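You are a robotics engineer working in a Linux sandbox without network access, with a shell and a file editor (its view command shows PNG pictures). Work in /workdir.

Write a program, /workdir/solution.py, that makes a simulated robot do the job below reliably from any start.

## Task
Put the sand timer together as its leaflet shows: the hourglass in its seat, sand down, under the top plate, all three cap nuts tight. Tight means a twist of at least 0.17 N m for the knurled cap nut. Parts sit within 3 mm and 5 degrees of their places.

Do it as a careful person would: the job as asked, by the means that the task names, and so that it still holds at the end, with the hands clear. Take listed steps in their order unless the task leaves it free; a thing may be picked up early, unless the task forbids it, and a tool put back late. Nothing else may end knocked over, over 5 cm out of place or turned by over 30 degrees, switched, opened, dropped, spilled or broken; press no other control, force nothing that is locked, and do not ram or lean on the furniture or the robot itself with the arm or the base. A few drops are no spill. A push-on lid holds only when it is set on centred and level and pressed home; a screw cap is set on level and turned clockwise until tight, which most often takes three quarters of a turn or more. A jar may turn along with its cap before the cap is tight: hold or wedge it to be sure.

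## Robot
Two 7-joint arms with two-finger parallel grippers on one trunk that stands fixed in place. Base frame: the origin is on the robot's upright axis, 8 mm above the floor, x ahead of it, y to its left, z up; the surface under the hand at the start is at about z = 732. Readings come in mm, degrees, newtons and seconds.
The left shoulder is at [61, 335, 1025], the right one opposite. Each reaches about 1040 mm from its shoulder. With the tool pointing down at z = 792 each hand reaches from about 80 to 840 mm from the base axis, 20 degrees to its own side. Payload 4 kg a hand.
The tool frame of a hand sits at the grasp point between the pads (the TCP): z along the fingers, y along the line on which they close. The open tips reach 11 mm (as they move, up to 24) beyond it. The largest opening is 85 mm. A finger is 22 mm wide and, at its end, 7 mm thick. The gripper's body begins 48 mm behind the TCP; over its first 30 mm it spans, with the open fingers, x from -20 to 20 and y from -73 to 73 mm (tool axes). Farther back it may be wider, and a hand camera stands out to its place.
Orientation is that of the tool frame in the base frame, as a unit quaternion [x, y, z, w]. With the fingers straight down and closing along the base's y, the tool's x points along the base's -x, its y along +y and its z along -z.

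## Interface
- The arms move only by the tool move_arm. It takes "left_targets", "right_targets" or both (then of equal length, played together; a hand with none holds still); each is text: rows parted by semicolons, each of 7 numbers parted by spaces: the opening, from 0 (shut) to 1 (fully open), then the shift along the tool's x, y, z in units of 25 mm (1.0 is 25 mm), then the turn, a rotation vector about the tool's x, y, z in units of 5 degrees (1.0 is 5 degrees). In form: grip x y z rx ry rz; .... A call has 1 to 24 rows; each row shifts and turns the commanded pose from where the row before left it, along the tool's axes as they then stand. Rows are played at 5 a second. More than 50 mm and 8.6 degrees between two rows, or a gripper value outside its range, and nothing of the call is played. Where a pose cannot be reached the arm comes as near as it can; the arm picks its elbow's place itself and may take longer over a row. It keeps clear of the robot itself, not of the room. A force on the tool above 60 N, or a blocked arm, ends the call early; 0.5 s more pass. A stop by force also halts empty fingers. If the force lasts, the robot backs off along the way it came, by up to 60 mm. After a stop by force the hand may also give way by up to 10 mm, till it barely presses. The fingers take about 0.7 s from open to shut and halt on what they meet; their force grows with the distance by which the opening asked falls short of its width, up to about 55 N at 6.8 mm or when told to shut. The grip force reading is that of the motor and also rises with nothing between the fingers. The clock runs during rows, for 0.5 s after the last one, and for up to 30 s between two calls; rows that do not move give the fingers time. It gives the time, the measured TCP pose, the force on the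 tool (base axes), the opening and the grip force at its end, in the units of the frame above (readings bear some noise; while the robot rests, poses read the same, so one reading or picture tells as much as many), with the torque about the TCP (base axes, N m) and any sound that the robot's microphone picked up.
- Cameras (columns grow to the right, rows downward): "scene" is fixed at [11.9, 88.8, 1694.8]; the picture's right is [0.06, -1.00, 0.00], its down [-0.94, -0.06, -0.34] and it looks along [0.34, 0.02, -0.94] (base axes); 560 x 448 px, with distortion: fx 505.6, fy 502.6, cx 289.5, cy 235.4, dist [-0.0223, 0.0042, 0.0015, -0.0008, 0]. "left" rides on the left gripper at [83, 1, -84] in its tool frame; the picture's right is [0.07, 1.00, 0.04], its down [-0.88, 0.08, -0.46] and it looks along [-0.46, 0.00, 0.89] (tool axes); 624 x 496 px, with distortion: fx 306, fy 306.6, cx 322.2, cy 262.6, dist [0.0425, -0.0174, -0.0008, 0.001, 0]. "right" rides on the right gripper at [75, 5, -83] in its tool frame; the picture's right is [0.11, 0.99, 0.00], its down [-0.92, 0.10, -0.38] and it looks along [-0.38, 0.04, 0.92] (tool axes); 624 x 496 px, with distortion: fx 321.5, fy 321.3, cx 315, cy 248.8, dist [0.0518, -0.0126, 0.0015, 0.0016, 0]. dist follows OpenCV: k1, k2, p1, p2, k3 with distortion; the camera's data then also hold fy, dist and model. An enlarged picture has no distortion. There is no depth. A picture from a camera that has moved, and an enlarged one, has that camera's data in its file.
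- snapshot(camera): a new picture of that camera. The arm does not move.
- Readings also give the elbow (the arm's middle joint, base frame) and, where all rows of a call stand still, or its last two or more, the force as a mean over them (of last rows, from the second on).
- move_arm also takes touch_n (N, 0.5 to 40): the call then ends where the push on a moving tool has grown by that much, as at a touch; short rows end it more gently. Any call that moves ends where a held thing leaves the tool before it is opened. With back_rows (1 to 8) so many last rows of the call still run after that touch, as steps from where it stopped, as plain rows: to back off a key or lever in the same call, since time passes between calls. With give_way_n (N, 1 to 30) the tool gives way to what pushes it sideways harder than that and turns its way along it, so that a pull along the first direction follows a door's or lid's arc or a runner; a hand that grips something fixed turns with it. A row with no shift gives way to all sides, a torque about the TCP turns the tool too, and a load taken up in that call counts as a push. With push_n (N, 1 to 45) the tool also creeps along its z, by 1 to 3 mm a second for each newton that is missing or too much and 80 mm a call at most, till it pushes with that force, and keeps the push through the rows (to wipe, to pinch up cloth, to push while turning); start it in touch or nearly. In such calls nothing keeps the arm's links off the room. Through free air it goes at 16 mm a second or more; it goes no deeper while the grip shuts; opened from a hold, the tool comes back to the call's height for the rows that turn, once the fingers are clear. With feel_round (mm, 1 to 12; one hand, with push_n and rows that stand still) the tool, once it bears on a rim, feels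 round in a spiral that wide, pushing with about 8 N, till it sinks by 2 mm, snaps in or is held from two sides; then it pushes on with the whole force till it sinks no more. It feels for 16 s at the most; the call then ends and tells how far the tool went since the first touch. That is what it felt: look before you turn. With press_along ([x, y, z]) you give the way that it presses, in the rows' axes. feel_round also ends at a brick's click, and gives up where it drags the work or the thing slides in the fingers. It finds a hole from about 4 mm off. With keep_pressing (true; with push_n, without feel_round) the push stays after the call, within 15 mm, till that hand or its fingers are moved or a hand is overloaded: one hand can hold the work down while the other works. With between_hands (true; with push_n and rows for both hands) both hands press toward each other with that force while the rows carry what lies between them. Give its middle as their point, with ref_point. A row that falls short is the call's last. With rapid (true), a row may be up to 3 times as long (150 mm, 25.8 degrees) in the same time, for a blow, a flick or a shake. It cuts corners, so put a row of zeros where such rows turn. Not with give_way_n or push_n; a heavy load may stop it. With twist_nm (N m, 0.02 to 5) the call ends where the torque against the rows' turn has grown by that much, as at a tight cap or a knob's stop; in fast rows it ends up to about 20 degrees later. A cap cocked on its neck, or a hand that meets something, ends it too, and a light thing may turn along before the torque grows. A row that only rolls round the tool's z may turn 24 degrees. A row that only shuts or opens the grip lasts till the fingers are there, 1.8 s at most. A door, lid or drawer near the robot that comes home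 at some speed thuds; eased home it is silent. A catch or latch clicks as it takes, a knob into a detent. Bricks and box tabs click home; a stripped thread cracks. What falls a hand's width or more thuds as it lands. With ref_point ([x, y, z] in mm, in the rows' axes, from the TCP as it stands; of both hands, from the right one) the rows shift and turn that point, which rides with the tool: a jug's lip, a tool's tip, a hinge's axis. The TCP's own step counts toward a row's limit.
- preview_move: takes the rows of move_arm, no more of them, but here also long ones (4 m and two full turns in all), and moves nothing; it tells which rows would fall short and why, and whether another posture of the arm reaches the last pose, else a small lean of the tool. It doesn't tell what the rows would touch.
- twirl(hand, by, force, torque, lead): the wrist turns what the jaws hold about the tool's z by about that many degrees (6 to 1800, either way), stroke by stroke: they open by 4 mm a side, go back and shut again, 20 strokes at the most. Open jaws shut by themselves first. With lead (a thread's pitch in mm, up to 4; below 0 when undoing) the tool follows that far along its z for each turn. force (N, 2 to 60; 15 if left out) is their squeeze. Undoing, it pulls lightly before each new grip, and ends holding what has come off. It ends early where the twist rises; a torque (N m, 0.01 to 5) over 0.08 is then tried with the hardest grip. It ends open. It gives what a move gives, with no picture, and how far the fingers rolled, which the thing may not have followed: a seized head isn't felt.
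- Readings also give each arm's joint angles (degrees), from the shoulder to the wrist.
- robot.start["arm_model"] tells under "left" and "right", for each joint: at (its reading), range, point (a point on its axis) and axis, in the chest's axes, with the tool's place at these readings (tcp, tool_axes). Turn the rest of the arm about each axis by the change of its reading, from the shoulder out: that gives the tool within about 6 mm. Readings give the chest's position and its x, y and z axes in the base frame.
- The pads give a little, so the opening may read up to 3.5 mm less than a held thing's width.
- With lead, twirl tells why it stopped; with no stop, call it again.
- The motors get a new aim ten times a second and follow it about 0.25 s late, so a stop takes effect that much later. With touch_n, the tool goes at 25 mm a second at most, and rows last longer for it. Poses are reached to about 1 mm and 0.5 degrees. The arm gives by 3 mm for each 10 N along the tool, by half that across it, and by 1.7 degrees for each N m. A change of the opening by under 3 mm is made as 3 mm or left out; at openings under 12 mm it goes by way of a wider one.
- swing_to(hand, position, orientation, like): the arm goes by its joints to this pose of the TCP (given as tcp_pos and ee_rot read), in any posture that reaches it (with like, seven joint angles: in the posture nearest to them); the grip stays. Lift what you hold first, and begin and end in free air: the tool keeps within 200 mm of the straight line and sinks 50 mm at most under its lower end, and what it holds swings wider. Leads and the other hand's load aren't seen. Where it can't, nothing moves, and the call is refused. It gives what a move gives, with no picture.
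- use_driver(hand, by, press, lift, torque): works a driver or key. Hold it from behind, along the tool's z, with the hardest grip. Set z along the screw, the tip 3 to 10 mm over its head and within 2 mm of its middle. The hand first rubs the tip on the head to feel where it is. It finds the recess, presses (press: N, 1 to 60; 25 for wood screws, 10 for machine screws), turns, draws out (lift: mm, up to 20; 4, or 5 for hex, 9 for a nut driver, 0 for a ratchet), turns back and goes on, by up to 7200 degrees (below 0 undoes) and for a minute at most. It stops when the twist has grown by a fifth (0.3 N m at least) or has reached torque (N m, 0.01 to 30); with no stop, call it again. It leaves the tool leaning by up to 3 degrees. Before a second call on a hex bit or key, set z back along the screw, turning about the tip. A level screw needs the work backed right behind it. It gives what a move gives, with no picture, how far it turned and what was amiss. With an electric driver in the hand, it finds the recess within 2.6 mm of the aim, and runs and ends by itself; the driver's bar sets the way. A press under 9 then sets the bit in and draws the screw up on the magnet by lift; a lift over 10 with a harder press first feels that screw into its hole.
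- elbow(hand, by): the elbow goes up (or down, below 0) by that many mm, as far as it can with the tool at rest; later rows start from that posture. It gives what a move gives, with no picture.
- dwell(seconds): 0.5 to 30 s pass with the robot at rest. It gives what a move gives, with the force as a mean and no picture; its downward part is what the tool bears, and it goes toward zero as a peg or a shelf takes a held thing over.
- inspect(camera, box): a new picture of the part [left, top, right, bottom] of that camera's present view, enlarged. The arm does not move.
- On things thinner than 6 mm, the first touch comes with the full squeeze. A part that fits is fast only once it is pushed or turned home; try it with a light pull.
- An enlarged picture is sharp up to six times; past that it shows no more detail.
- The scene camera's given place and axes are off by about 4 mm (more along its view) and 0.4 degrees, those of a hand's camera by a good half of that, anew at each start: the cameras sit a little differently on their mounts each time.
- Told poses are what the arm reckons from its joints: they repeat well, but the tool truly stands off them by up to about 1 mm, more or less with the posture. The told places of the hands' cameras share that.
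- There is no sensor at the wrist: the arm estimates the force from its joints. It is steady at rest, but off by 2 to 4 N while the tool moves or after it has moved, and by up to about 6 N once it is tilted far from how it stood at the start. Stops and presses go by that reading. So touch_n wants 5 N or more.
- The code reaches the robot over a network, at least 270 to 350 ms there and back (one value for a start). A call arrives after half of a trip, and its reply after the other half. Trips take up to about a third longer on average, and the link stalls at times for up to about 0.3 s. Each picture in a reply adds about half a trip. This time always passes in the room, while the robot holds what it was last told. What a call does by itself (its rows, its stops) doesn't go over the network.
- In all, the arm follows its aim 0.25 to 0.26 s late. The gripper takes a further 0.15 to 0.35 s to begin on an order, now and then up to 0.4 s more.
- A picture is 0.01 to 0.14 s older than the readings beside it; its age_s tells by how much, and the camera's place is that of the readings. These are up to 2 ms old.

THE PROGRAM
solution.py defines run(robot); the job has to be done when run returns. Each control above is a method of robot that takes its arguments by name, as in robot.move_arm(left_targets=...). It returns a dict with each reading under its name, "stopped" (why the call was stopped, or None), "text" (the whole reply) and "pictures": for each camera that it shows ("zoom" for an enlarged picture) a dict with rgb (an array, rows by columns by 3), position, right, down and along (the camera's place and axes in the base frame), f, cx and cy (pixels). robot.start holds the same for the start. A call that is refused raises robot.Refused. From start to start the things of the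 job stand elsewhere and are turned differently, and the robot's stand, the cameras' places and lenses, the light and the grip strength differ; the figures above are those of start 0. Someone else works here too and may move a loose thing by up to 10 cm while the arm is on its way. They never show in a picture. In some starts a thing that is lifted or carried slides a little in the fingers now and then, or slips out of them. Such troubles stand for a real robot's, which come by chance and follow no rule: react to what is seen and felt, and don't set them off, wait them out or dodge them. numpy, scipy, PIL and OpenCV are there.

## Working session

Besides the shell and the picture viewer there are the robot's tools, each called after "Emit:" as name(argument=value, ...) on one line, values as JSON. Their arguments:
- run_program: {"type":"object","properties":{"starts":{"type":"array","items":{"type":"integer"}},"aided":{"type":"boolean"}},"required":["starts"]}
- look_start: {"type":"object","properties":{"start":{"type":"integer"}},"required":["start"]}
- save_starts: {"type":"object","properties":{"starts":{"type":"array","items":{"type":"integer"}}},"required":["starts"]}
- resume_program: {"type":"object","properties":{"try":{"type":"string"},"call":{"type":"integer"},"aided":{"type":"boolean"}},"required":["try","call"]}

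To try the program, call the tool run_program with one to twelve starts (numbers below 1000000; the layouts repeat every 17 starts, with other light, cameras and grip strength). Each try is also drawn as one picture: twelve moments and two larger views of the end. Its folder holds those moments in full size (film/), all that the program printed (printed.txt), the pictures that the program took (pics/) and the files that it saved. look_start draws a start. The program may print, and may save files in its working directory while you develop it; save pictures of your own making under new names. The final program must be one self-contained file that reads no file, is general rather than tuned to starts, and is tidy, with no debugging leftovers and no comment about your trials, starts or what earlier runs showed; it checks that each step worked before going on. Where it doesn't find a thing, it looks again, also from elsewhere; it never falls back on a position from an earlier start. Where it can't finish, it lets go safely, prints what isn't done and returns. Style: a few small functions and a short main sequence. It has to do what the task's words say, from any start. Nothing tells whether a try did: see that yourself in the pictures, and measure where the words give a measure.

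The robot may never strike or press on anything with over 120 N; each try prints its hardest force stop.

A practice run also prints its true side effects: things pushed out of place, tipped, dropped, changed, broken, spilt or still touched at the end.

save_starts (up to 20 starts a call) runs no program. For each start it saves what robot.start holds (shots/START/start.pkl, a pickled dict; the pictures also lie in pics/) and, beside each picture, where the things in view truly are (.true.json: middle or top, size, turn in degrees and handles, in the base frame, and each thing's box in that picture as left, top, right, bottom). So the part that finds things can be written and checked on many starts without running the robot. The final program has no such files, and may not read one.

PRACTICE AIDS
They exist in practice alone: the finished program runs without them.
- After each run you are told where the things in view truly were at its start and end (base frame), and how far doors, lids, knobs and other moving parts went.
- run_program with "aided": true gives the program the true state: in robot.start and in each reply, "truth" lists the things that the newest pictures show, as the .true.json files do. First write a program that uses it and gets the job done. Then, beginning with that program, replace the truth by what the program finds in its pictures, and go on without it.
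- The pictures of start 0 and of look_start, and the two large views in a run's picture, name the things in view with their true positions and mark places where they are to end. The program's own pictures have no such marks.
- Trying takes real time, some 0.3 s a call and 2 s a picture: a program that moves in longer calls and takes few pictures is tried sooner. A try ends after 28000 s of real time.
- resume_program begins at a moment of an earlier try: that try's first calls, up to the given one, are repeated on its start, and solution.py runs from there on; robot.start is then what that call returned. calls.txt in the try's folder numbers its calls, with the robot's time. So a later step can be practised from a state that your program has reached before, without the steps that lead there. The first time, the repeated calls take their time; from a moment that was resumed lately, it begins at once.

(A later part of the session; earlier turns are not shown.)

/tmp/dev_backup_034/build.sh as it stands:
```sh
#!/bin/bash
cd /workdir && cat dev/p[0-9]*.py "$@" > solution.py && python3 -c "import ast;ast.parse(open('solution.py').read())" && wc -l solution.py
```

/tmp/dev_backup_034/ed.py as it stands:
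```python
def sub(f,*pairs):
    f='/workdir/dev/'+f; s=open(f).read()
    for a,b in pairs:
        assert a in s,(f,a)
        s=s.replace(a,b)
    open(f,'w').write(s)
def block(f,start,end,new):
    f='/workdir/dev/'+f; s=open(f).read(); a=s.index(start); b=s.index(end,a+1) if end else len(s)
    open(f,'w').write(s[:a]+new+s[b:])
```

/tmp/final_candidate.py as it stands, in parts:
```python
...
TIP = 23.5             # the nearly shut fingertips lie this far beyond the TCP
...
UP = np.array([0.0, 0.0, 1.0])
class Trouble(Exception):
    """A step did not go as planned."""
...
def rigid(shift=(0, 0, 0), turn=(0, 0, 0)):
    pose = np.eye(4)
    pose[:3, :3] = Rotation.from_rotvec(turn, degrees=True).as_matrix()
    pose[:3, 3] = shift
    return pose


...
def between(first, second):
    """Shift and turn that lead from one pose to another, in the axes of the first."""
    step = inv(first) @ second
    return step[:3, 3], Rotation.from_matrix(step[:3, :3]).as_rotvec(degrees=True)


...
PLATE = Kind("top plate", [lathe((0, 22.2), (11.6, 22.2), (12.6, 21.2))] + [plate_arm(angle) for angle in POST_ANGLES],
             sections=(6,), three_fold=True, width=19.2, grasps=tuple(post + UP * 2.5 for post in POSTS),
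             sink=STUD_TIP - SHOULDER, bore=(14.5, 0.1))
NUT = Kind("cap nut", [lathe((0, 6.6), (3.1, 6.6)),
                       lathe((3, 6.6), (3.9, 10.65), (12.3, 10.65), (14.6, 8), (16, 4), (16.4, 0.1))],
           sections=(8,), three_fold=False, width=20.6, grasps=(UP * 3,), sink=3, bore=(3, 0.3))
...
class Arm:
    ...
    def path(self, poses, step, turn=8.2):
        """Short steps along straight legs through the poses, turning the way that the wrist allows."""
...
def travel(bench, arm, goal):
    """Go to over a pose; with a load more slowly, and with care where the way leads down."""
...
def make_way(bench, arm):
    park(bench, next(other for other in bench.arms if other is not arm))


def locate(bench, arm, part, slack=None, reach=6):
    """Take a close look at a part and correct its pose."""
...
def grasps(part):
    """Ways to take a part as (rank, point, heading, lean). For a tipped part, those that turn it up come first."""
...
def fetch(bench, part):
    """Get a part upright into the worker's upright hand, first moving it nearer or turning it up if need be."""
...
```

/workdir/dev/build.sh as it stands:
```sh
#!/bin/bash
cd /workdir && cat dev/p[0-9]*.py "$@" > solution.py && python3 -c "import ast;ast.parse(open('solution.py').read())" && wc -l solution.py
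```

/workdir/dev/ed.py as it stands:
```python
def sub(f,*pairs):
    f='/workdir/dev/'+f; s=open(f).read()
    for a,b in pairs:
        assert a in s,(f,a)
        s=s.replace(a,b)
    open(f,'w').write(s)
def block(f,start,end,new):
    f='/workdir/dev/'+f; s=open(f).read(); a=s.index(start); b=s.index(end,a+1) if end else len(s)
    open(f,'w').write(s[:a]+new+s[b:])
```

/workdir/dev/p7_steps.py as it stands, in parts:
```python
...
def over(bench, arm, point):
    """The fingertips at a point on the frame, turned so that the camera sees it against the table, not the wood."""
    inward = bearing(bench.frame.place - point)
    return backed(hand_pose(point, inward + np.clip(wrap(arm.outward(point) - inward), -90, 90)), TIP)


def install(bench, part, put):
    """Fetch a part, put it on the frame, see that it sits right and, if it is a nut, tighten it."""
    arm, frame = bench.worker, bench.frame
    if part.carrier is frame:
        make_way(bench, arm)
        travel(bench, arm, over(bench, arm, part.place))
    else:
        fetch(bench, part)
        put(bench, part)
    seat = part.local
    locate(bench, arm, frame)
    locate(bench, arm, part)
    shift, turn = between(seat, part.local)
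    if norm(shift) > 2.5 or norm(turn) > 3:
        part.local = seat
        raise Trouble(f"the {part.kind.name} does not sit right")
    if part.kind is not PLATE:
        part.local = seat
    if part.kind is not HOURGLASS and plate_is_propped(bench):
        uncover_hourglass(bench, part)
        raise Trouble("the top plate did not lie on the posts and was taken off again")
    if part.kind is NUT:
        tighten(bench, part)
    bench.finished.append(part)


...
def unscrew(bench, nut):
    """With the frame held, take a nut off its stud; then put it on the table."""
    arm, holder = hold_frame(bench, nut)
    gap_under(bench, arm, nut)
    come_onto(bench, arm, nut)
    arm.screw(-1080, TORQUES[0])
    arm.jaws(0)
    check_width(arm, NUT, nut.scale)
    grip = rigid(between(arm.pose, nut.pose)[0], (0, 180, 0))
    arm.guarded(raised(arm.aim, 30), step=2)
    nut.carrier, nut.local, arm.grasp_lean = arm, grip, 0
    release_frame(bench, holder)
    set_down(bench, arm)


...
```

```bash
cd /workdir && for x in 105:444 105:553 103:772 108:838; do s=${x%:*}; n=${x#*:}; echo == $x; awk -v n=$n '$1+0>n-22 && $1+0<=n' runs/045_start$s/log.txt | grep "screw \|unscrew>jaws\|unscrew>guarded\|set_down>let_go>feel\|set_down>creep" | grep -v "hold_frame\|gap_under" | sed 's/  */ /g; s/assemble>tighten>//; s/ q7.*ez [0-9.]*//' | cut -c1-190; done
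```

```text
== 105:444
425 unscrew>screw r t866 [457.2, -48.1, 925.5] h43.3 l0.0 F [-1.5, 2.4, 2.8] w 31.1 0.1 fingers rolled: -2.0 strokes: 2 stopped: the twist at the wrist rose to the torque asked for
426 unscrew>jaws r t868 [457.7, -48.6, 925.8] h43.3 l0.1 F [0.1, 1.1, 3.5] w 20.4 84.8
427 unscrew>guarded r t872 [457.0, -47.6, 955.9] h43.3 l0.0 F [-2.2, 2.8, 1.4] w 20.4 84.8
438 unscrew>set_down>creep>guarded r t904 [354.6, 199.0, 788.9] h61.4 l-0.4 F [-2.3, 1.1, 0.6] w 20.4 84.2
439 unscrew>set_down>let_go>feel r t908 [355.1, 198.9, 769.9] h61.4 l-0.1 F [-1.3, 2.0, 1.8] w 20.4 84.7 stopped in row 16 (right hand): TOUCH 
== 105:553
535 unscrew>screw r t1076 [466.3, -45.8, 924.7] h41.4 l0.5 F [-0.8, 2.1, 0.0] w 31.1 0.0 fingers rolled: -2.0 strokes: 2 stopped: the twist at the wrist rose to the torque asked for
536 unscrew>jaws r t1078 [467.1, -46.8, 925.2] h41.3 l0.5 F [0.7, -0.5, 0.1] w 20.7 84.8
537 unscrew>guarded r t1082 [466.3, -45.1, 955.1] h41.5 l0.5 F [-1.5, 2.4, 0.6] w 20.7 84.2
547 unscrew>set_down>creep>guarded r t1108 [472.3, -182.3, 789.2] h20.6 l-0.0 F [-3.1, 2.0, 1.8] w 20.7 84.6
548 unscrew>set_down>let_go>feel r t1112 [472.2, -182.2, 768.9] h20.5 l0.1 F [-2.6, 1.7, 2.9] w 20.7 84.6 stopped in row 16 (right hand): TOUCH 
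== 103:772
754 unscrew>screw r t1580 [510.9, -78.6, 908.8] h40.4 l0.7 F [0.7, -0.1, 2.4] w 29.7 0.1 fingers rolled: -3.0 strokes: 2 stopped: the twist at the wrist rose to the torque asked for
755 unscrew>jaws r t1582 [510.7, -78.3, 908.7] h40.4 l0.6 F [-1.3, 0.5, 3.1] w 20.0 61.6
756 unscrew>guarded r t1586 [510.9, -78.6, 939.2] h40.3 l0.6 F [-0.1, -0.9, 0.2] w 20.0 61.6
766 unscrew>set_down>creep>guarded r t1615 [609.4, -257.5, 778.3] h67.8 l0.0 F [-0.8, -0.9, 1.2] w 20.0 62.1
767 unscrew>set_down>let_go>feel r t1619 [609.8, -257.6, 758.9] h67.8 l0.0 F [-3.2, -0.6, 2.7] w 20.0 61.5 stopped in row 16 (right hand): TOUCH 
== 108:838
820 unscrew>screw r t1751 [589.8, -122.5, 945.4] h11.1 l-0.6 F [-0.1, -1.3, -0.8] w 32.8 0.0 fingers rolled: -2.0 strokes: 2 stopped: the twist at the wrist rose to the torque asked for
821 unscrew>jaws r t1754 [589.5, -121.8, 945.7] h11.1 l-0.5 F [-1.0, 0.7, 0.3] w 22.0 85.6
822 unscrew>guarded r t1758 [590.0, -122.7, 975.1] h11.2 l-0.5 F [0.1, -1.2, -1.5] w 22.0 85.8
832 unscrew>set_down>creep>guarded r t1785 [546.8, 3.9, 796.3] h34.0 l0.0 F [0.9, -1.4, 1.1] w 22.0 85.7
833 unscrew>set_down>let_go>feel r t1789 [547.1, 3.8, 776.4] h34.0 l0.0 F [-0.1, -0.7, 1.3] w 22.0 86.2 stopped in row 17 (right hand): TOUCH 
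```

```bash
cd /workdir && python3 - <<'EOF'
import sys; sys.path.insert(0,'/workdir/dev')
from ed import *
sub('p7_steps.py',
('''    grip = rigid(between(arm.pose, nut.pose)[0], (0, 180, 0))
''',''),
('''    nut.carrier, nut.local, arm.grasp_lean = arm, grip, 0
''','''    nut.carrier, nut.local, arm.grasp_lean = arm, rigid(UP * TIP + NUT.grasps[0], (0, 180, 0)), 0
'''),
('''def install(bench, part, put):
    """Fetch a part, put it on the frame, see that it sits right and, if it is a nut, tighten it."""
    arm, frame = bench.worker, bench.frame
    if part.carrier is frame:
        make_way(bench, arm)
        travel(bench, arm, over(bench, arm, part.place))
    else:
        fetch(bench, part)
        put(bench, part)
    seat = part.local
    locate(bench, arm, frame)
    locate(bench, arm, part)
    shift, turn = between(seat, part.local)
    if norm(shift) > 2.5 or norm(turn) > 3:
        part.local = seat
        raise Trouble(f"the {part.kind.name} does not sit right")
    if part.kind is not PLATE:
        part.local = seat
''','''def check_seat(bench, part):
    """See that a part sits on the frame where it was put."""
    seat = part.local
    locate(bench, bench.worker, bench.frame)
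    locate(bench, bench.worker, part)
    shift, turn = between(seat, part.local)
    if norm(shift) > 2.5 or norm(turn) > 3:
        part.local = seat
        raise Trouble(f"the {part.kind.name} does not sit right")
    if part.kind is not PLATE:
        part.local = seat


def install(bench, part, put):
    """Fetch a part, put it on the frame, see that it sits right and, if it is a nut, tighten it."""
    if part.carrier is bench.frame:
        make_way(bench, bench.worker)
        travel(bench, bench.worker, over(bench, bench.worker, part.place))
    else:
        fetch(bench, part)
        put(bench, part)
    check_seat(bench, part)
'''))
EOF
dev/build.sh; python3 -m pyflakes solution.py 2>&1 | head; awk 'length>120' solution.py | wc -l; diff /tmp/final_candidate.py solution.py | grep -c '^[<>]'; md5sum solution.py
```

```text
1264 solution.py
python3.13: No module named pyflakes
0
133
290cba10f9ad4ded06d5b5b0a3a23473  solution.py
```

```bash
cd /workdir && python3 - <<'EOF'
import sys; sys.path.insert(0,'/workdir/dev')
from ed import *
sub('p7_steps.py',
('''    seat = part.local
    locate(bench, bench.worker, bench.frame)
''','''    seat = part.local
'''),
('''        put(bench, part)
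    check_seat(bench, part)
''','''        put(bench, part)
    locate(bench, bench.worker, bench.frame)
'''),
('''was taken off again")
''','''was taken off again")
    check_seat(bench, part)
'''))
EOF
dev/build.sh; md5sum solution.py; cp solution.py /tmp/final_candidate2.py; sed -n '/^def check_seat/,/^def handiest/p' solution.py
```

```text
1264 solution.py
b6ad3735809a9717779e4f440dadf994  solution.py
def check_seat(bench, part):
    """See that a part sits on the frame where it was put."""
    seat = part.local
    locate(bench, bench.worker, part)
    shift, turn = between(seat, part.local)
    if norm(shift) > 2.5 or norm(turn) > 3:
        part.local = seat
        raise Trouble(f"the {part.kind.name} does not sit right")
    if part.kind is not PLATE:
        part.local = seat


def install(bench, part, put):
    """Fetch a part, put it on the frame, see that it sits right and, if it is a nut, tighten it."""
    if part.carrier is bench.frame:
        make_way(bench, bench.worker)
        travel(bench, bench.worker, over(bench, bench.worker, part.place))
    else:
        fetch(bench, part)
        put(bench, part)
    locate(bench, bench.worker, bench.frame)
    if part.kind is not HOURGLASS and plate_is_propped(bench):
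        uncover_hourglass(bench, part)
        raise Trouble("the top plate did not lie on the posts and was taken off again")
    check_seat(bench, part)
    if part.kind is NUT:
        tighten(bench, part)
    bench.finished.append(part)


def handiest(bench, part, seats):
```

Emit:
run_program(starts=[114,115,116,117,118,119,120,121,122,123,124,128])

```text
start 114: the program ran to its end; ended at 1184 s after 372 calls; force stops 0; side effects: none; picture: runs/046_start114/film.png
truly, at the start (base frame, mm): sand timer frame middle [510.0, -86.0, 829.0], turned -106.0 degrees; hourglass middle [531.0, 55.0, 814.0], turned -166.0 degrees; three-armed top plate middle [370.0, 170.0, 752.0], turned -52.0 degrees; knurled cap nut middle [333.0, -160.0, 754.0], turned 116.0 degrees; knurled cap nut middle [395.0, 42.0, 754.0], turned -117.0 degrees; knurled cap nut middle [440.0, -169.0, 754.0], turned 66.0 degrees; business card box middle [467.0, 289.0, 753.0], turned -31.0 degrees; demo reel box middle [334.0, 288.0, 753.0], turned -4.0 degrees; red mailer right lid wing middle [451.0, 387.0, 747.0], turned to 0.0 degrees (shut 90.0, open 0.0); yellow video plug middle [552.0, -389.0, 751.0], turned -80.0 degrees; red mailer right back ear middle [366.0, 421.0, 747.0], turned to 0.0 degrees (shut 90.0, open 0.0); red mailer tuck flap middle [580.0, 446.0, 747.0], turned to -0.0 degrees (shut 90.0, open 0.0); yellow video lead middle [424.0, -438.0, 748.0]; red mailer lid middle [505.0, 486.0, 747.0], turned to -0.0 degrees (shut 90.0, open 0.0); leaflet middle [753.0, -30.0, 878.0], turned -86.0 degrees; white sound plug middle [464.0, -521.0, 750.0], turned -46.0 degrees
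truly, at the end (base frame, mm): sand timer frame middle [512.0, -83.0, 829.0], turned -106.0 degrees; hourglass middle [512.0, -83.0, 827.0], turned 124.0 degrees; three-armed top plate middle [519.0, -86.0, 898.0], turned -106.0 degrees; knurled cap nut middle [481.0, -112.0, 913.0], turned 160.0 degrees; knurled cap nut middle [502.0, -42.0, 913.0], turned -89.0 degrees; knurled cap nut middle [552.0, -95.0, 913.0], turned -97.0 degrees; red mailer back wall middle [426.0, 529.0, 747.0], turned to -0.0 degrees (shut 90.0, open 0.0); red mailer middle [346.0, 572.0, 747.0], turned -118.0 degrees; white sound plug middle [464.0, -521.0, 750.0], turned -46.0 degrees; yellow video lead middle [424.0, -438.0, 748.0]; red mailer right back ear middle [366.0, 421.0, 747.0], turned to 0.0 degrees (shut 90.0, open 0.0); white sound lead middle [404.0, -625.0, 748.0]; red mailer right outer wall middle [282.0, 455.0, 747.0], turned to -0.0 degrees (shut 90.0, open 0.0); red mailer lid middle [505.0, 486.0, 747.0], turned to -0.0 degrees (shut 90.0, open 0.0); yellow video plug middle [526.0, -521.0, 751.0], turned -122.0 degrees; red mailer front wall middle [266.0, 615.0, 747.0], turned to 0.0 degrees (shut 90.0, open 0.0)
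truly, parts that move: red mailer right lid wing turns from 90 (shut) to 0 (open) degrees: 0 at the start, 0 to 0 on the way, 0 at the end; red mailer right back ear turns from 90 (shut) to 0 (open) degrees: 0 at the start, 0 to 0 on the way, 0 at the end; red mailer tuck flap turns from 90 (shut) to 0 (open) degrees: -0 at the start, -0 to -0 on the way, -0 at the end; red mailer lid turns from 90 (shut) to 0 (open) degrees: -0 at the start, -0 to -0 on the way, -0 at the end; red mailer right outer wall turns from 90 (shut) to 0 (open) degrees: -0 at the start, -0 to -0 on the way, -0 at the end; red mailer right inner wall turns from 90 (shut) to 0 (open) degrees: 0 at the start, 0 to 0 on the way, 0 at the end; red mailer right wall top turns from 90 (shut) to 0 (open) degrees: 0 at the start, 0 to 0 on the way, 0 at the end; red mailer back wall turns from 90 (shut) to 0 (open) degrees: -0 at the start, -0 to -0 on the way, -0 at the end
The sand timer is assembled.

start 115: the program ran to its end; ended at 1609 s after 517 calls; force stops 0; side effects: none; picture: runs/046_start115/film.png
truly, at the start (base frame, mm): sand timer frame middle [366.0, -62.0, 824.0], turned -69.0 degrees; hourglass middle [486.0, 228.0, 809.0], turned -142.0 degrees; three-armed top plate middle [553.0, 114.0, 748.0], turned 19.0 degrees; knurled cap nut middle [413.0, 285.0, 750.0], turned -174.0 degrees; knurled cap nut middle [380.0, 225.0, 750.0], turned -123.0 degrees; knurled cap nut middle [373.0, 23.0, 750.0], turned -83.0 degrees; yellow video plug middle [530.0, -235.0, 748.0], turned -67.0 degrees; business card box middle [476.0, 462.0, 750.0], turned 19.0 degrees; demo reel box middle [317.0, 434.0, 750.0], turned -33.0 degrees; leaflet middle [736.0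, 38.0, 874.0], turned -85.0 degrees; yellow video lead middle [429.0, -320.0, 744.0]; red mailer right inner wall middle [387.0, 525.0, 743.0], turned to 0.0 degrees (shut 90.0, open 0.0)
truly, at the end (base frame, mm): sand timer frame middle [364.0, -65.0, 824.0], turned -68.0 degrees; hourglass middle [364.0, -65.0, 822.0], turned 116.0 degrees; three-armed top plate middle [358.0, -60.0, 892.0], turned 52.0 degrees; knurled cap nut middle [332.0, -39.0, 907.0], turned 118.0 degrees; knurled cap nut middle [358.0, -106.0, 907.0], turned -133.0 degrees; knurled cap nut middle [402.0, -49.0, 907.0], turned -11.0 degrees; red mailer right inner wall middle [387.0, 525.0, 743.0], turned to 0.0 degrees (shut 90.0, open 0.0); white sound lead middle [397.0, -472.0, 744.0]; demo reel box middle [317.0, 434.0, 750.0], turned -33.0 degrees; business card box middle [476.0, 462.0, 750.0], turned 19.0 degrees; white sound plug middle [517.0, -536.0, 747.0], turned -100.0 degrees; white sound plug middle [512.0, -450.0, 747.0], turned -120.0 degrees; yellow video lead middle [429.0, -320.0, 744.0]; yellow video plug middle [559.0, -377.0, 748.0], turned -104.0 degrees
truly, parts that move: red mailer right inner wall turns from 90 (shut) to 0 (open) degrees: 0 at the start, 0 to 0 on the way, 0 at the end; red mailer right wall top turns from 90 (shut) to 0 (open) degrees: 0 at the start, 0 to 0 on the way, 0 at the end; red mailer right outer wall turns from 90 (shut) to 0 (open) degrees: -0 at the start, -0 to -0 on the way, -0 at the end; red mailer right lid wing turns from 90 (shut) to 0 (open) degrees: 0 at the start, 0 to 0 on the way, 0 at the end; red mailer right front ear turns from 90 (shut) to 0 (open) degrees: -0 at the start, -0 to -0 on the way, -0 at the end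; red mailer right back ear turns from 90 (shut) to 0 (open) degrees: 0 at the start, 0 to 0 on the way, 0 at the end; red mailer front wall turns from 90 (shut) to 0 (open) degrees: 0 at the start, 0 to 0 on the way, 0 at the end
Trouble: the right arm did not arrive: stopped in row 5 (right hand): the held thing left the tool; the commanded pose is now the measured one.
Trouble: the cap nut is not where it was expected.
The sand timer is assembled.

start 116: the program ran to its end; ended at 1489 s after 468 calls; force stops 0; side effects: none; picture: runs/046_start116/film.png
truly, at the start (base frame, mm): sand timer frame middle [527.0, -25.0, 836.0], turned 5.0 degrees; hourglass middle [394.0, 16.0, 820.0], turned 1.0 degrees; three-armed top plate middle [567.0, 118.0, 755.0], turned 8.0 degrees; knurled cap nut middle [401.0, 134.0, 757.0], turned 155.0 degrees; knurled cap nut middle [406.0, 233.0, 757.0], turned -17.0 degrees; knurled cap nut middle [571.0, -242.0, 757.0], turned -68.0 degrees; business card box middle [529.0, 303.0, 775.0], turned -59.0 degrees; leaflet middle [783.0, -39.0, 881.0], turned -86.0 degrees; demo reel box middle [408.0, 308.0, 756.0], turned 3.0 degrees; yellow video plug middle [554.0, -336.0, 754.0], turned -91.0 degrees; red mailer right lid wing middle [562.0, 451.0, 750.0], turned to 0.0 degrees (shut 90.0, open 0.0); red mailer right back ear middle [477.0, 484.0, 750.0], turned to 0.0 degrees (shut 90.0, open 0.0); yellow video lead middle [408.0, -383.0, 752.0]; red mailer right inner wall middle [360.0, 457.0, 750.0], turned to 0.0 degrees (shut 90.0, open 0.0); red mailer right wall top middle [377.0, 487.0, 750.0], turned to 0.0 degrees (shut 90.0, open 0.0); red mailer right outer wall middle [393.0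, 519.0, 750.0], turned to -0.0 degrees (shut 90.0, open 0.0)
truly, at the end (base frame, mm): sand timer frame middle [526.0, -25.0, 836.0], turned 4.0 degrees; hourglass middle [526.0, -25.0, 834.0], turned 13.0 degrees; three-armed top plate middle [525.0, -16.0, 909.0], turned 4.0 degrees; knurled cap nut middle [523.0, 19.0, 925.0], turned 70.0 degrees; knurled cap nut middle [489.0, -50.0, 925.0], turned 176.0 degrees; knurled cap nut middle [566.0, -44.0, 925.0], turned -93.0 degrees; red mailer right outer wall middle [393.0, 519.0, 750.0], turned to -0.0 degrees (shut 90.0, open 0.0); white sound lead middle [377.0, -489.0, 751.0]; red mailer right wall top middle [377.0, 487.0, 750.0], turned to 0.0 degrees (shut 90.0, open 0.0); yellow video plug middle [457.0, -522.0, 754.0], turned -161.0 degrees; red mailer right inner wall middle [360.0, 457.0, 750.0], turned to 0.0 degrees (shut 90.0, open 0.0); white sound plug middle [449.0, -573.0, 753.0], turned -137.0 degrees; red mailer right front ear middle [319.0, 569.0, 750.0], turned to -0.0 degrees (shut 90.0, open 0.0); red mailer right back ear middle [477.0, 484.0, 750.0], turned to 0.0 degrees (shut 90.0, open 0.0); white sound plug middle [520.0, -501.0, 753.0], turned -103.0 degrees; yellow video lead middle [408.0, -383.0, 752.0]
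truly, parts that move: red mailer right lid wing turns from 90 (shut) to 0 (open) degrees: 0 at the start, 0 to 0 on the way, 0 at the end; red mailer right back ear turns from 90 (shut) to 0 (open) degrees: 0 at the start, 0 to 0 on the way, 0 at the end; red mailer right inner wall turns from 90 (shut) to 0 (open) degrees: 0 at the start, 0 to 0 on the way, 0 at the end; red mailer right wall top turns from 90 (shut) to 0 (open) degrees: 0 at the start, 0 to 0 on the way, 0 at the end; red mailer right outer wall turns from 90 (shut) to 0 (open) degrees: -0 at the start, -0 to -0 on the way, -0 at the end; red mailer lid turns from 90 (shut) to 0 (open) degrees: -0 at the start, -0 to -0 on the way, -0 at the end; red mailer right front ear turns from 90 (shut) to 0 (open) degrees: -0 at the start, -0 to -0 on the way, -0 at the end; red mailer tuck flap turns from 90 (shut) to 0 (open) degrees: -0 at the start, -0 to -0 on the way, -0 at the end
Trouble: the cap nut is not where it was expected.
The sand timer is assembled.

start 117: the program ran to its end; ended at 1304 s after 429 calls; force stops 0; side effects: none; picture: runs/046_start117/film.png
truly, at the start (base frame, mm): sand timer frame middle [631.0, -173.0, 825.0], turned 2.0 degrees; hourglass middle [575.0, 6.0, 810.0], turned -149.0 degrees; three-armed top plate middle [722.0, 5.0, 750.0], turned -7.0 degrees; knurled cap nut middle [448.0, -139.0, 752.0], turned -96.0 degrees; knurled cap nut middle [610.0, 168.0, 752.0], turned 22.0 degrees; knurled cap nut middle [453.0, -219.0, 752.0], turned 108.0 degrees; demo reel box middle [472.0, 240.0, 767.0], turned 6.0 degrees; business card box middle [700.0, 256.0, 772.0], turned -48.0 degrees; red mailer right front ear middle [563.0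, 355.0, 745.0], turned to -0.0 degrees (shut 90.0, open 0.0); yellow video lead middle [540.0, -460.0, 746.0]; yellow video plug middle [623.0, -434.0, 749.0], turned -136.0 degrees; red mailer right inner wall middle [681.0, 376.0, 745.0], turned to 0.0 degrees (shut 90.0, open 0.0); red mailer right wall top middle [654.0, 398.0, 745.0], turned to 0.0 degrees (shut 90.0, open 0.0); red mailer front wall middle [465.0, 430.0, 745.0], turned to 0.0 degrees (shut 90.0, open 0.0); red mailer right outer wall middle [626.0, 419.0, 745.0], turned to -0.0 degrees (shut 90.0, open 0.0); yellow video plug middle [678.0, -511.0, 749.0], turned -107.0 degrees
truly, at the end (base frame, mm): sand timer frame middle [631.0, -173.0, 825.0], turned 2.0 degrees; hourglass middle [631.0, -172.0, 823.0], turned -175.0 degrees; three-armed top plate middle [631.0, -165.0, 892.0], turned 3.0 degrees; knurled cap nut middle [630.0, -132.0, 907.0], turned -4.0 degrees; knurled cap nut middle [667.0, -192.0, 907.0], turned 134.0 degrees; knurled cap nut middle [597.0, -195.0, 907.0], turned -115.0 degrees; red mailer left front ear middle [369.0, 508.0, 745.0], turned to -0.0 degrees (shut 90.0, open 0.0); red mailer left outer wall middle [417.0, 584.0, 745.0], turned to -0.0 degrees (shut 90.0, open 0.0); red mailer left wall top middle [389.0, 606.0, 745.0], turned to -0.0 degrees (shut 90.0, open 0.0); red mailer front wall middle [465.0, 430.0, 745.0], turned to 0.0 degrees (shut 90.0, open 0.0); red mailer middle [521.0, 502.0, 745.0], turned -38.0 degrees; yellow video lead middle [540.0, -460.0, 746.0]; red mailer back wall middle [578.0, 573.0, 745.0], turned to -0.0 degrees (shut 90.0, open 0.0); white sound lead middle [564.0, -647.0, 746.0]; red mailer right front ear middle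 [563.0, 355.0, 745.0], turned to -0.0 degrees (shut 90.0, open 0.0); yellow video plug middle [623.0, -434.0, 749.0], turned -136.0 degrees
truly, parts that move: red mailer right front ear turns from 90 (shut) to 0 (open) degrees: -0 at the start, -0 to -0 on the way, -0 at the end; red mailer right inner wall turns from 90 (shut) to 0 (open) degrees: 0 at the start, 0 to 0 on the way, 0 at the end; red mailer right wall top turns from 90 (shut) to 0 (open) degrees: 0 at the start, 0 to 0 on the way, 0 at the end; red mailer front wall turns from 90 (shut) to 0 (open) degrees: 0 at the start, 0 to 0 on the way, 0 at the end; red mailer right outer wall turns from 90 (shut) to 0 (open) degrees: -0 at the start, -0 to -0 on the way, -0 at the end; red mailer left front ear turns from 90 (shut) to 0 (open) degrees: -0 at the start, -0 to -0 on the way, -0 at the end; red mailer left outer wall turns from 90 (shut) to 0 (open) degrees: -0 at the start, -0 to -0 on the way, -0 at the end; red mailer right back ear turns from 90 (shut) to 0 (open) degrees: 0 at the start, 0 to 0 on the way, 0 at the end
The sand timer is assembled.

start 118: the program ran to its end; ended at 1389 s after 423 calls; force stops 0; side effects: none; picture: runs/046_start118/film.png
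truly, at the start (base frame, mm): sand timer frame middle [375.0, -53.0, 809.0], turned -40.0 degrees; hourglass middle [366.0, -187.0, 795.0], turned 32.0 degrees; three-armed top plate middle [423.0, 138.0, 739.0], turned 96.0 degrees; knurled cap nut middle [511.0, 15.0, 741.0], turned -14.0 degrees; knurled cap nut middle [507.0, -57.0, 741.0], turned -20.0 degrees; knurled cap nut middle [559.0, -137.0, 741.0], turned -64.0 degrees; yellow video plug middle [475.0, -414.0, 738.0], turned -88.0 degrees; business card box middle [594.0, 312.0, 741.0], turned -38.0 degrees; leaflet middle [746.0, 32.0, 865.0], turned -104.0 degrees; yellow video plug middle [412.0, -441.0, 738.0], turned -43.0 degrees; demo reel box middle [376.0, 328.0, 741.0], turned 3.0 degrees; yellow video lead middle [336.0, -430.0, 735.0]; red mailer right inner wall middle [527.0, 404.0, 734.0], turned to 0.0 degrees (shut 90.0, open 0.0); red mailer right wall top middle [513.0, 436.0, 734.0], turned to 0.0 degrees (shut 90.0, open 0.0); red mailer right front ear middle [413.0, 440.0, 734.0], turned to -0.0 degrees (shut 90.0, open 0.0); red mailer right outer wall middle [499.0, 468.0, 734.0], turned to -0.0 degrees (shut 90.0, open 0.0)
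truly, at the end (base frame, mm): sand timer frame middle [374.0, -49.0, 809.0], turned -45.0 degrees; hourglass middle [374.0, -49.0, 807.0], turned 4.0 degrees; three-armed top plate middle [366.0, -48.0, 871.0], turned 75.0 degrees; knurled cap nut middle [337.0, -40.0, 885.0], turned 11.0 degrees; knurled cap nut middle [401.0, -23.0, 885.0], turned -69.0 degrees; knurled cap nut middle [384.0, -86.0, 885.0], turned -172.0 degrees; red mailer front wall middle [362.0, 553.0, 734.0], turned to 0.0 degrees (shut 90.0, open 0.0); white sound lead middle [346.0, -558.0, 735.0]; yellow video plug middle [412.0, -441.0, 738.0], turned -43.0 degrees; white sound plug middle [462.0, -553.0, 738.0], turned -73.0 degrees; red mailer right front ear middle [413.0, 440.0, 734.0], turned to -0.0 degrees (shut 90.0, open 0.0); red mailer middle [445.0, 589.0, 734.0], turned -66.0 degrees; white sound plug middle [461.0, -591.0, 738.0], turned -94.0 degrees; yellow video lead middle [336.0, -430.0, 735.0]; red mailer right outer wall middle [499.0, 468.0, 734.0], turned to -0.0 degrees (shut 90.0, open 0.0); yellow video plug middle [475.0, -414.0, 738.0], turned -88.0 degrees
truly, parts that move: red mailer right inner wall turns from 90 (shut) to 0 (open) degrees: 0 at the start, 0 to 0 on the way, 0 at the end; red mailer right wall top turns from 90 (shut) to 0 (open) degrees: 0 at the start, 0 to 0 on the way, 0 at the end; red mailer right front ear turns from 90 (shut) to 0 (open) degrees: -0 at the start, -0 to -0 on the way, -0 at the end; red mailer right outer wall turns from 90 (shut) to 0 (open) degrees: -0 at the start, -0 to -0 on the way, -0 at the end; red mailer front wall turns from 90 (shut) to 0 (open) degrees: 0 at the start, 0 to 0 on the way, 0 at the end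; red mailer left front ear turns from 90 (shut) to 0 (open) degrees: -0 at the start, -0 to -0 on the way, -0 at the end; red mailer back wall turns from 90 (shut) to 0 (open) degrees: -0 at the start, -0 to -0 on the way, -0 at the end; red mailer left outer wall turns from 90 (shut) to 0 (open) degrees: -0 at the start, -0 to -0 on the way, -0 at the end
Trouble: the cap nut is not where it was expected.
The sand timer is assembled.

start 119: the program ran to its end; ended at 1333 s after 464 calls; force stops 0; side effects: none; picture: runs/046_start119/film.png
truly, at the start (base frame, mm): sand timer frame middle [385.0, 70.0, 817.0], turned -161.0 degrees; hourglass middle [403.0, -112.0, 801.0], turned 152.0 degrees; three-armed top plate middle [328.0, 326.0, 738.0], turned -3.0 degrees; knurled cap nut middle [447.0, 162.0, 740.0], turned 44.0 degrees; knurled cap nut middle [265.0, 10.0, 740.0], turned -154.0 degrees; knurled cap nut middle [327.0, 186.0, 740.0], turned 13.0 degrees; demo reel box middle [316.0, 452.0, 756.0], turned 6.0 degrees; business card box middle [461.0, 472.0, 739.0], turned -24.0 degrees; yellow video lead middle [382.0, -268.0, 734.0]; yellow video plug middle [504.0, -235.0, 737.0], turned -103.0 degrees; red mailer right inner wall middle [300.0, 567.0, 733.0], turned to 0.0 degrees (shut 90.0, open 0.0); red mailer right back ear middle [408.0, 619.0, 733.0], turned to 0.0 degrees (shut 90.0, open 0.0); red mailer right wall top middle [309.0, 600.0, 733.0], turned to 0.0 degrees (shut 90.0, open 0.0); red mailer right lid wing middle [498.0, 604.0, 733.0], turned to 0.0 degrees (shut 90.0, open 0.0)
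truly, at the end (base frame, mm): sand timer frame middle [391.0, 72.0, 817.0], turned -166.0 degrees; hourglass middle [391.0, 72.0, 815.0], turned -150.0 degrees; three-armed top plate middle [398.0, 78.0, 887.0], turned -46.0 degrees; knurled cap nut middle [422.0, 101.0, 902.0], turned -144.0 degrees; knurled cap nut middle [350.0, 84.0, 902.0], turned 120.0 degrees; knurled cap nut middle [401.0, 30.0, 902.0], turned -158.0 degrees; demo reel box middle [316.0, 452.0, 756.0], turned 6.0 degrees; business card box middle [461.0, 472.0, 739.0], turned -24.0 degrees; red mailer right inner wall middle [300.0, 567.0, 733.0], turned to 0.0 degrees (shut 90.0, open 0.0); white sound lead middle [403.0, -419.0, 734.0]; red mailer right back ear middle [408.0, 619.0, 733.0], turned to 0.0 degrees (shut 90.0, open 0.0); red mailer right wall top middle [309.0, 600.0, 733.0], turned to 0.0 degrees (shut 90.0, open 0.0); white sound plug middle [510.0, -507.0, 737.0], turned -130.0 degrees; red mailer right outer wall middle [319.0, 634.0, 733.0], turned to -0.0 degrees (shut 90.0, open 0.0); red mailer right lid wing middle [498.0, 604.0, 733.0], turned to 0.0 degrees (shut 90.0, open 0.0); red mailer right front ear middle [235.0, 668.0, 733.0], turned to -0.0 degrees (shut 90.0, open 0.0)
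truly, parts that move: red mailer right inner wall turns from 90 (shut) to 0 (open) degrees: 0 at the start, 0 to 0 on the way, 0 at the end; red mailer right back ear turns from 90 (shut) to 0 (open) degrees: 0 at the start, 0 to 0 on the way, 0 at the end; red mailer right wall top turns from 90 (shut) to 0 (open) degrees: 0 at the start, 0 to 0 on the way, 0 at the end; red mailer right lid wing turns from 90 (shut) to 0 (open) degrees: 0 at the start, 0 to 0 on the way, 0 at the end; red mailer right outer wall turns from 90 (shut) to 0 (open) degrees: -0 at the start, -0 to -0 on the way, -0 at the end; red mailer right front ear turns from 90 (shut) to 0 (open) degrees: -0 at the start, -0 to -0 on the way, -0 at the end; red mailer lid turns from 90 (shut) to 0 (open) degrees: -0 at the start, -0 to -0 on the way, -0 at the end; red mailer tuck flap turns from 90 (shut) to 0 (open) degrees: -0 at the start, -0 to -0 on the way, -0 at the end
Trouble: the top plate is not where it was expected.
The sand timer is assembled.

start 120: the program ran to its end; ended at 1254 s after 401 calls; force stops 0; side effects: none; picture: runs/046_start120/film.png
truly, at the start (base frame, mm): sand timer frame middle [485.0, -51.0, 808.0], turned -90.0 degrees; hourglass middle [628.0, -76.0, 794.0], turned 174.0 degrees; three-armed top plate middle [393.0, 46.0, 737.0], turned 122.0 degrees; knurled cap nut middle [618.0, 87.0, 739.0], turned 113.0 degrees; knurled cap nut middle [356.0, -38.0, 739.0], turned -122.0 degrees; knurled cap nut middle [397.0, -203.0, 739.0], turned 157.0 degrees; business card box middle [485.0, 342.0, 739.0], turned 37.0 degrees; demo reel box middle [338.0, 330.0, 740.0], turned 43.0 degrees; red mailer right inner wall middle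 [451.0, 448.0, 733.0], turned to 0.0 degrees (shut 90.0, open 0.0); red mailer right wall top middle [441.0, 481.0, 733.0], turned to 0.0 degrees (shut 90.0, open 0.0); red mailer right outer wall middle [430.0, 515.0, 733.0], turned to -0.0 degrees (shut 90.0, open 0.0); red mailer right front ear middle [342.0, 496.0, 733.0], turned to -0.0 degrees (shut 90.0, open 0.0); red mailer right back ear middle [513.0, 551.0, 733.0], turned to 0.0 degrees (shut 90.0, open 0.0); leaflet middle [821.0, -29.0, 864.0], turned -78.0 degrees
truly, at the end (base frame, mm): sand timer frame middle [474.0, -54.0, 808.0], turned -108.0 degrees; hourglass middle [473.0, -54.0, 806.0], turned 155.0 degrees; three-armed top plate middle [468.0, -59.0, 871.0], turned 132.0 degrees; knurled cap nut middle [510.0, -65.0, 885.0], turned 172.0 degrees; knurled cap nut middle [466.0, -16.0, 885.0], turned -128.0 degrees; knurled cap nut middle [445.0, -79.0, 885.0], turned -147.0 degrees; red mailer right front ear middle [342.0, 496.0, 733.0], turned to -0.0 degrees (shut 90.0, open 0.0); red mailer right outer wall middle [430.0, 515.0, 733.0], turned to -0.0 degrees (shut 90.0, open 0.0); red mailer right wall top middle [441.0, 481.0, 733.0], turned to 0.0 degrees (shut 90.0, open 0.0); red mailer right inner wall middle [451.0, 448.0, 733.0], turned to 0.0 degrees (shut 90.0, open 0.0); yellow video lead middle [491.0, -481.0, 734.0]; red mailer front wall middle [303.0, 614.0, 733.0], turned to 0.0 degrees (shut 90.0, open 0.0); red mailer middle [390.0, 641.0, 733.0], turned -72.0 degrees; white sound lead middle [510.0, -605.0, 734.0]; red mailer back wall middle [477.0, 669.0, 733.0], turned to -0.0 degrees (shut 90.0, open 0.0); demo reel box middle [338.0, 330.0, 740.0], turned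 43.0 degrees
truly, parts that move: red mailer right inner wall turns from 90 (shut) to 0 (open) degrees: 0 at the start, 0 to 0 on the way, 0 at the end; red mailer right wall top turns from 90 (shut) to 0 (open) degrees: 0 at the start, 0 to 0 on the way, 0 at the end; red mailer right outer wall turns from 90 (shut) to 0 (open) degrees: -0 at the start, -0 to -0 on the way, -0 at the end; red mailer right front ear turns from 90 (shut) to 0 (open) degrees: -0 at the start, -0 to -0 on the way, -0 at the end; red mailer right back ear turns from 90 (shut) to 0 (open) degrees: 0 at the start, 0 to 0 on the way, 0 at the end; red mailer front wall turns from 90 (shut) to 0 (open) degrees: 0 at the start, 0 to 0 on the way, 0 at the end; red mailer back wall turns from 90 (shut) to 0 (open) degrees: -0 at the start, -0 to -0 on the way, -0 at the end
The sand timer is assembled.

start 121: the program ran to its end; ended at 1335 s after 409 calls; force stops 0; side effects: none; picture: runs/046_start121/film.png
truly, at the start (base frame, mm): sand timer frame middle [527.0, -164.0, 807.0], turned 115.0 degrees; hourglass middle [607.0, -17.0, 793.0], turned -67.0 degrees; three-armed top plate middle [514.0, 129.0, 736.0], turned -84.0 degrees; knurled cap nut middle [357.0, -28.0, 738.0], turned 38.0 degrees; knurled cap nut middle [429.0, -11.0, 738.0], turned 24.0 degrees; knurled cap nut middle [417.0, -89.0, 738.0], turned -139.0 degrees; yellow video plug middle [470.0, -392.0, 736.0], turned -107.0 degrees; yellow video plug middle [441.0, -424.0, 736.0], turned -82.0 degrees; white sound plug middle [442.0, -494.0, 735.0], turned -97.0 degrees; demo reel box middle [405.0, 274.0, 738.0], turned -51.0 degrees; business card box middle [610.0, 321.0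, 738.0], turned -59.0 degrees; yellow video lead middle [341.0, -396.0, 733.0]; white sound plug middle [514.0, -610.0, 735.0], turned -98.0 degrees; white sound lead middle [362.0, -567.0, 733.0]; red mailer right lid wing middle [535.0, 443.0, 732.0], turned to 0.0 degrees (shut 90.0, open 0.0); leaflet middle [778.0, -117.0, 863.0], turned -101.0 degrees
truly, at the end (base frame, mm): sand timer frame middle [523.0, -162.0, 807.0], turned 114.0 degrees; hourglass middle [523.0, -162.0, 805.0], turned -142.0 degrees; three-armed top plate middle [529.0, -167.0, 870.0], turned -126.0 degrees; knurled cap nut middle [488.0, -177.0, 884.0], turned 169.0 degrees; knurled cap nut middle [527.0, -124.0, 885.0], turned 154.0 degrees; knurled cap nut middle [554.0, -185.0, 884.0], turned 31.0 degrees; red mailer right wall top middle [371.0, 538.0, 732.0], turned to 0.0 degrees (shut 90.0, open 0.0); red mailer right inner wall middle [345.0, 514.0, 732.0], turned to 0.0 degrees (shut 90.0, open 0.0); white sound lead middle [362.0, -567.0, 733.0]; white sound plug middle [442.0, -494.0, 735.0], turned -97.0 degrees; red mailer right outer wall middle [396.0, 562.0, 732.0], turned to -0.0 degrees (shut 90.0, open 0.0); red mailer right back ear middle [464.0, 503.0, 732.0], turned to 0.0 degrees (shut 90.0, open 0.0); yellow video plug middle [441.0, -424.0, 736.0], turned -82.0 degrees; yellow video lead middle [341.0, -396.0, 733.0]; yellow video plug middle [470.0, -392.0, 736.0], turned -107.0 degrees; white sound plug middle [514.0, -610.0, 735.0], turned -98.0 degrees
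truly, parts that move: red mailer right lid wing turns from 90 (shut) to 0 (open) degrees: 0 at the start, 0 to 0 on the way, 0 at the end; red mailer right back ear turns from 90 (shut) to 0 (open) degrees: 0 at the start, 0 to 0 on the way, 0 at the end; red mailer right inner wall turns from 90 (shut) to 0 (open) degrees: 0 at the start, 0 to 0 on the way, 0 at the end; red mailer tuck flap turns from 90 (shut) to 0 (open) degrees: -0 at the start, -0 to -0 on the way, -0 at the end; red mailer right wall top turns from 90 (shut) to 0 (open) degrees: 0 at the start, 0 to 0 on the way, 0 at the end; red mailer right outer wall turns from 90 (shut) to 0 (open) degrees: -0 at the start, -0 to -0 on the way, -0 at the end; red mailer back wall turns from 90 (shut) to 0 (open) degrees: -0 at the start, -0 to -0 on the way, -0 at the end; red mailer lid turns from 90 (shut) to 0 (open) degrees: -0 at the start, -0 to -0 on the way, -0 at the end
Trouble: the cap nut is not where it was expected.
The sand timer is assembled.

start 122: the program ran to its end; ended at 1453 s after 475 calls; force stops 0; side effects: none; picture: runs/046_start122/film.png
truly, at the start (base frame, mm): sand timer frame middle [474.0, -15.0, 819.0], turned 21.0 degrees; hourglass middle [448.0, -194.0, 805.0], turned 98.0 degrees; three-armed top plate middle [491.0, 138.0, 746.0], turned 75.0 degrees; knurled cap nut middle [330.0, 22.0, 748.0], turned 158.0 degrees; knurled cap nut middle [362.0, -51.0, 748.0], turned -88.0 degrees; knurled cap nut middle [345.0, -150.0, 748.0], turned -140.0 degrees; yellow video plug middle [435.0, -321.0, 746.0], turned -78.0 degrees; business card box middle [493.0, 408.0, 748.0], turned 17.0 degrees; leaflet middle [734.0, -47.0, 872.0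], turned -92.0 degrees; yellow video plug middle [486.0, -390.0, 746.0], turned -68.0 degrees; demo reel box middle [335.0, 404.0, 747.0], turned 26.0 degrees; yellow video lead middle [349.0, -394.0, 744.0]; white sound plug middle [474.0, -450.0, 745.0], turned -101.0 degrees; red mailer right inner wall middle [506.0, 527.0, 741.0], turned to 0.0 degrees (shut 90.0, open 0.0)
truly, at the end (base frame, mm): sand timer frame middle [475.0, -15.0, 819.0], turned 17.0 degrees; hourglass middle [475.0, -15.0, 817.0], turned 96.0 degrees; three-armed top plate middle [473.0, -8.0, 885.0], turned 17.0 degrees; knurled cap nut middle [514.0, -24.0, 899.0], turned 1.0 degrees; knurled cap nut middle [448.0, -45.0, 899.0], turned 7.0 degrees; knurled cap nut middle [464.0, 23.0, 899.0], turned 25.0 degrees; white sound lead middle [367.0, -496.0, 742.0]; white sound plug middle [474.0, -450.0, 745.0], turned -101.0 degrees; demo reel box middle [335.0, 404.0, 747.0], turned 26.0 degrees; white sound plug middle [496.0, -577.0, 745.0], turned -112.0 degrees; yellow video lead middle [349.0, -394.0, 744.0]; red mailer right inner wall middle [506.0, 527.0, 741.0], turned to 0.0 degrees (shut 90.0, open 0.0); business card box middle [493.0, 408.0, 748.0], turned 17.0 degrees; yellow video plug middle [486.0, -390.0, 746.0], turned -68.0 degrees; yellow video plug middle [435.0, -321.0, 746.0], turned -78.0 degrees
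truly, parts that move: red mailer right inner wall turns from 90 (shut) to 0 (open) degrees: 0 at the start, 0 to 0 on the way, 0 at the end; red mailer right front ear turns from 90 (shut) to 0 (open) degrees: -0 at the start, -0 to -0 on the way, -0 at the end; red mailer right wall top turns from 90 (shut) to 0 (open) degrees: 0 at the start, 0 to 0 on the way, 0 at the end; red mailer right outer wall turns from 90 (shut) to 0 (open) degrees: -0 at the start, -0 to -0 on the way, -0 at the end; red mailer front wall turns from 90 (shut) to 0 (open) degrees: 0 at the start, 0 to 0 on the way, 0 at the end; red mailer right back ear turns from 90 (shut) to 0 (open) degrees: 0 at the start, 0 to 0 on the way, 0 at the end
Trouble: the hourglass is not where it was expected.
Trouble: the right arm did not arrive: stopped in row 5 (right hand): the held thing left the tool; the commanded pose is now the measured one.
The sand timer is assembled.

start 123: the program ran to its end; ended at 1218 s after 411 calls; force stops 0; side effects: none; picture: runs/046_start123/film.png
truly, at the start (base frame, mm): sand timer frame middle [476.0, -211.0, 824.0], turned 153.0 degrees; hourglass middle [369.0, -284.0, 809.0], turned -80.0 degrees; three-armed top plate middle [521.0, 99.0, 745.0], turned -140.0 degrees; knurled cap nut middle [444.0, -87.0, 747.0], turned 44.0 degrees; knurled cap nut middle [559.0, -56.0, 747.0], turned -23.0 degrees; knurled cap nut middle [493.0, -33.0, 747.0], turned -49.0 degrees; business card box middle [510.0, 289.0, 746.0], turned 54.0 degrees; demo reel box middle [379.0, 251.0, 746.0], turned -38.0 degrees; leaflet middle [740.0, -61.0, 871.0], turned -84.0 degrees; yellow video plug middle [537.0, -407.0, 744.0], turned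 -84.0 degrees; yellow video lead middle [423.0, -455.0, 741.0]; yellow video plug middle [545.0, -478.0, 744.0], turned -84.0 degrees; white sound plug middle [530.0, -538.0, 743.0], turned -32.0 degrees; red mailer right inner wall middle [368.0, 417.0, 740.0], turned to 0.0 degrees (shut 90.0, open 0.0)
truly, at the end (base frame, mm): sand timer frame middle [477.0, -211.0, 824.0], turned 149.0 degrees; hourglass middle [477.0, -210.0, 822.0], turned -142.0 degrees; three-armed top plate middle [486.0, -211.0, 895.0], turned -91.0 degrees; knurled cap nut middle [520.0, -211.0, 911.0], turned -149.0 degrees; knurled cap nut middle [455.0, -247.0, 911.0], turned 96.0 degrees; red mailer right outer wall middle [350.0, 485.0, 740.0], turned to -0.0 degrees (shut 90.0, open 0.0); red mailer right back ear middle [435.0, 517.0, 740.0], turned to 0.0 degrees (shut 90.0, open 0.0); yellow video lead middle [423.0, -455.0, 741.0]; red mailer right wall top middle [359.0, 451.0, 740.0], turned to 0.0 degrees (shut 90.0, open 0.0); red mailer right inner wall middle [368.0, 417.0, 740.0], turned to 0.0 degrees (shut 90.0, open 0.0); red mailer middle [317.0, 614.0, 740.0], turned -75.0 degrees; red mailer back wall middle [405.0, 637.0, 740.0], turned to -0.0 degrees (shut 90.0, open 0.0); red mailer right front ear middle [261.0, 471.0, 740.0], turned to -0.0 degrees (shut 90.0, open 0.0); white sound lead middle [442.0, -648.0, 741.0]; white sound plug middle [530.0, -538.0, 743.0], turned -32.0 degrees; red mailer right lid wing middle [520.0, 550.0, 740.0], turned to 0.0 degrees (shut 90.0, open 0.0)
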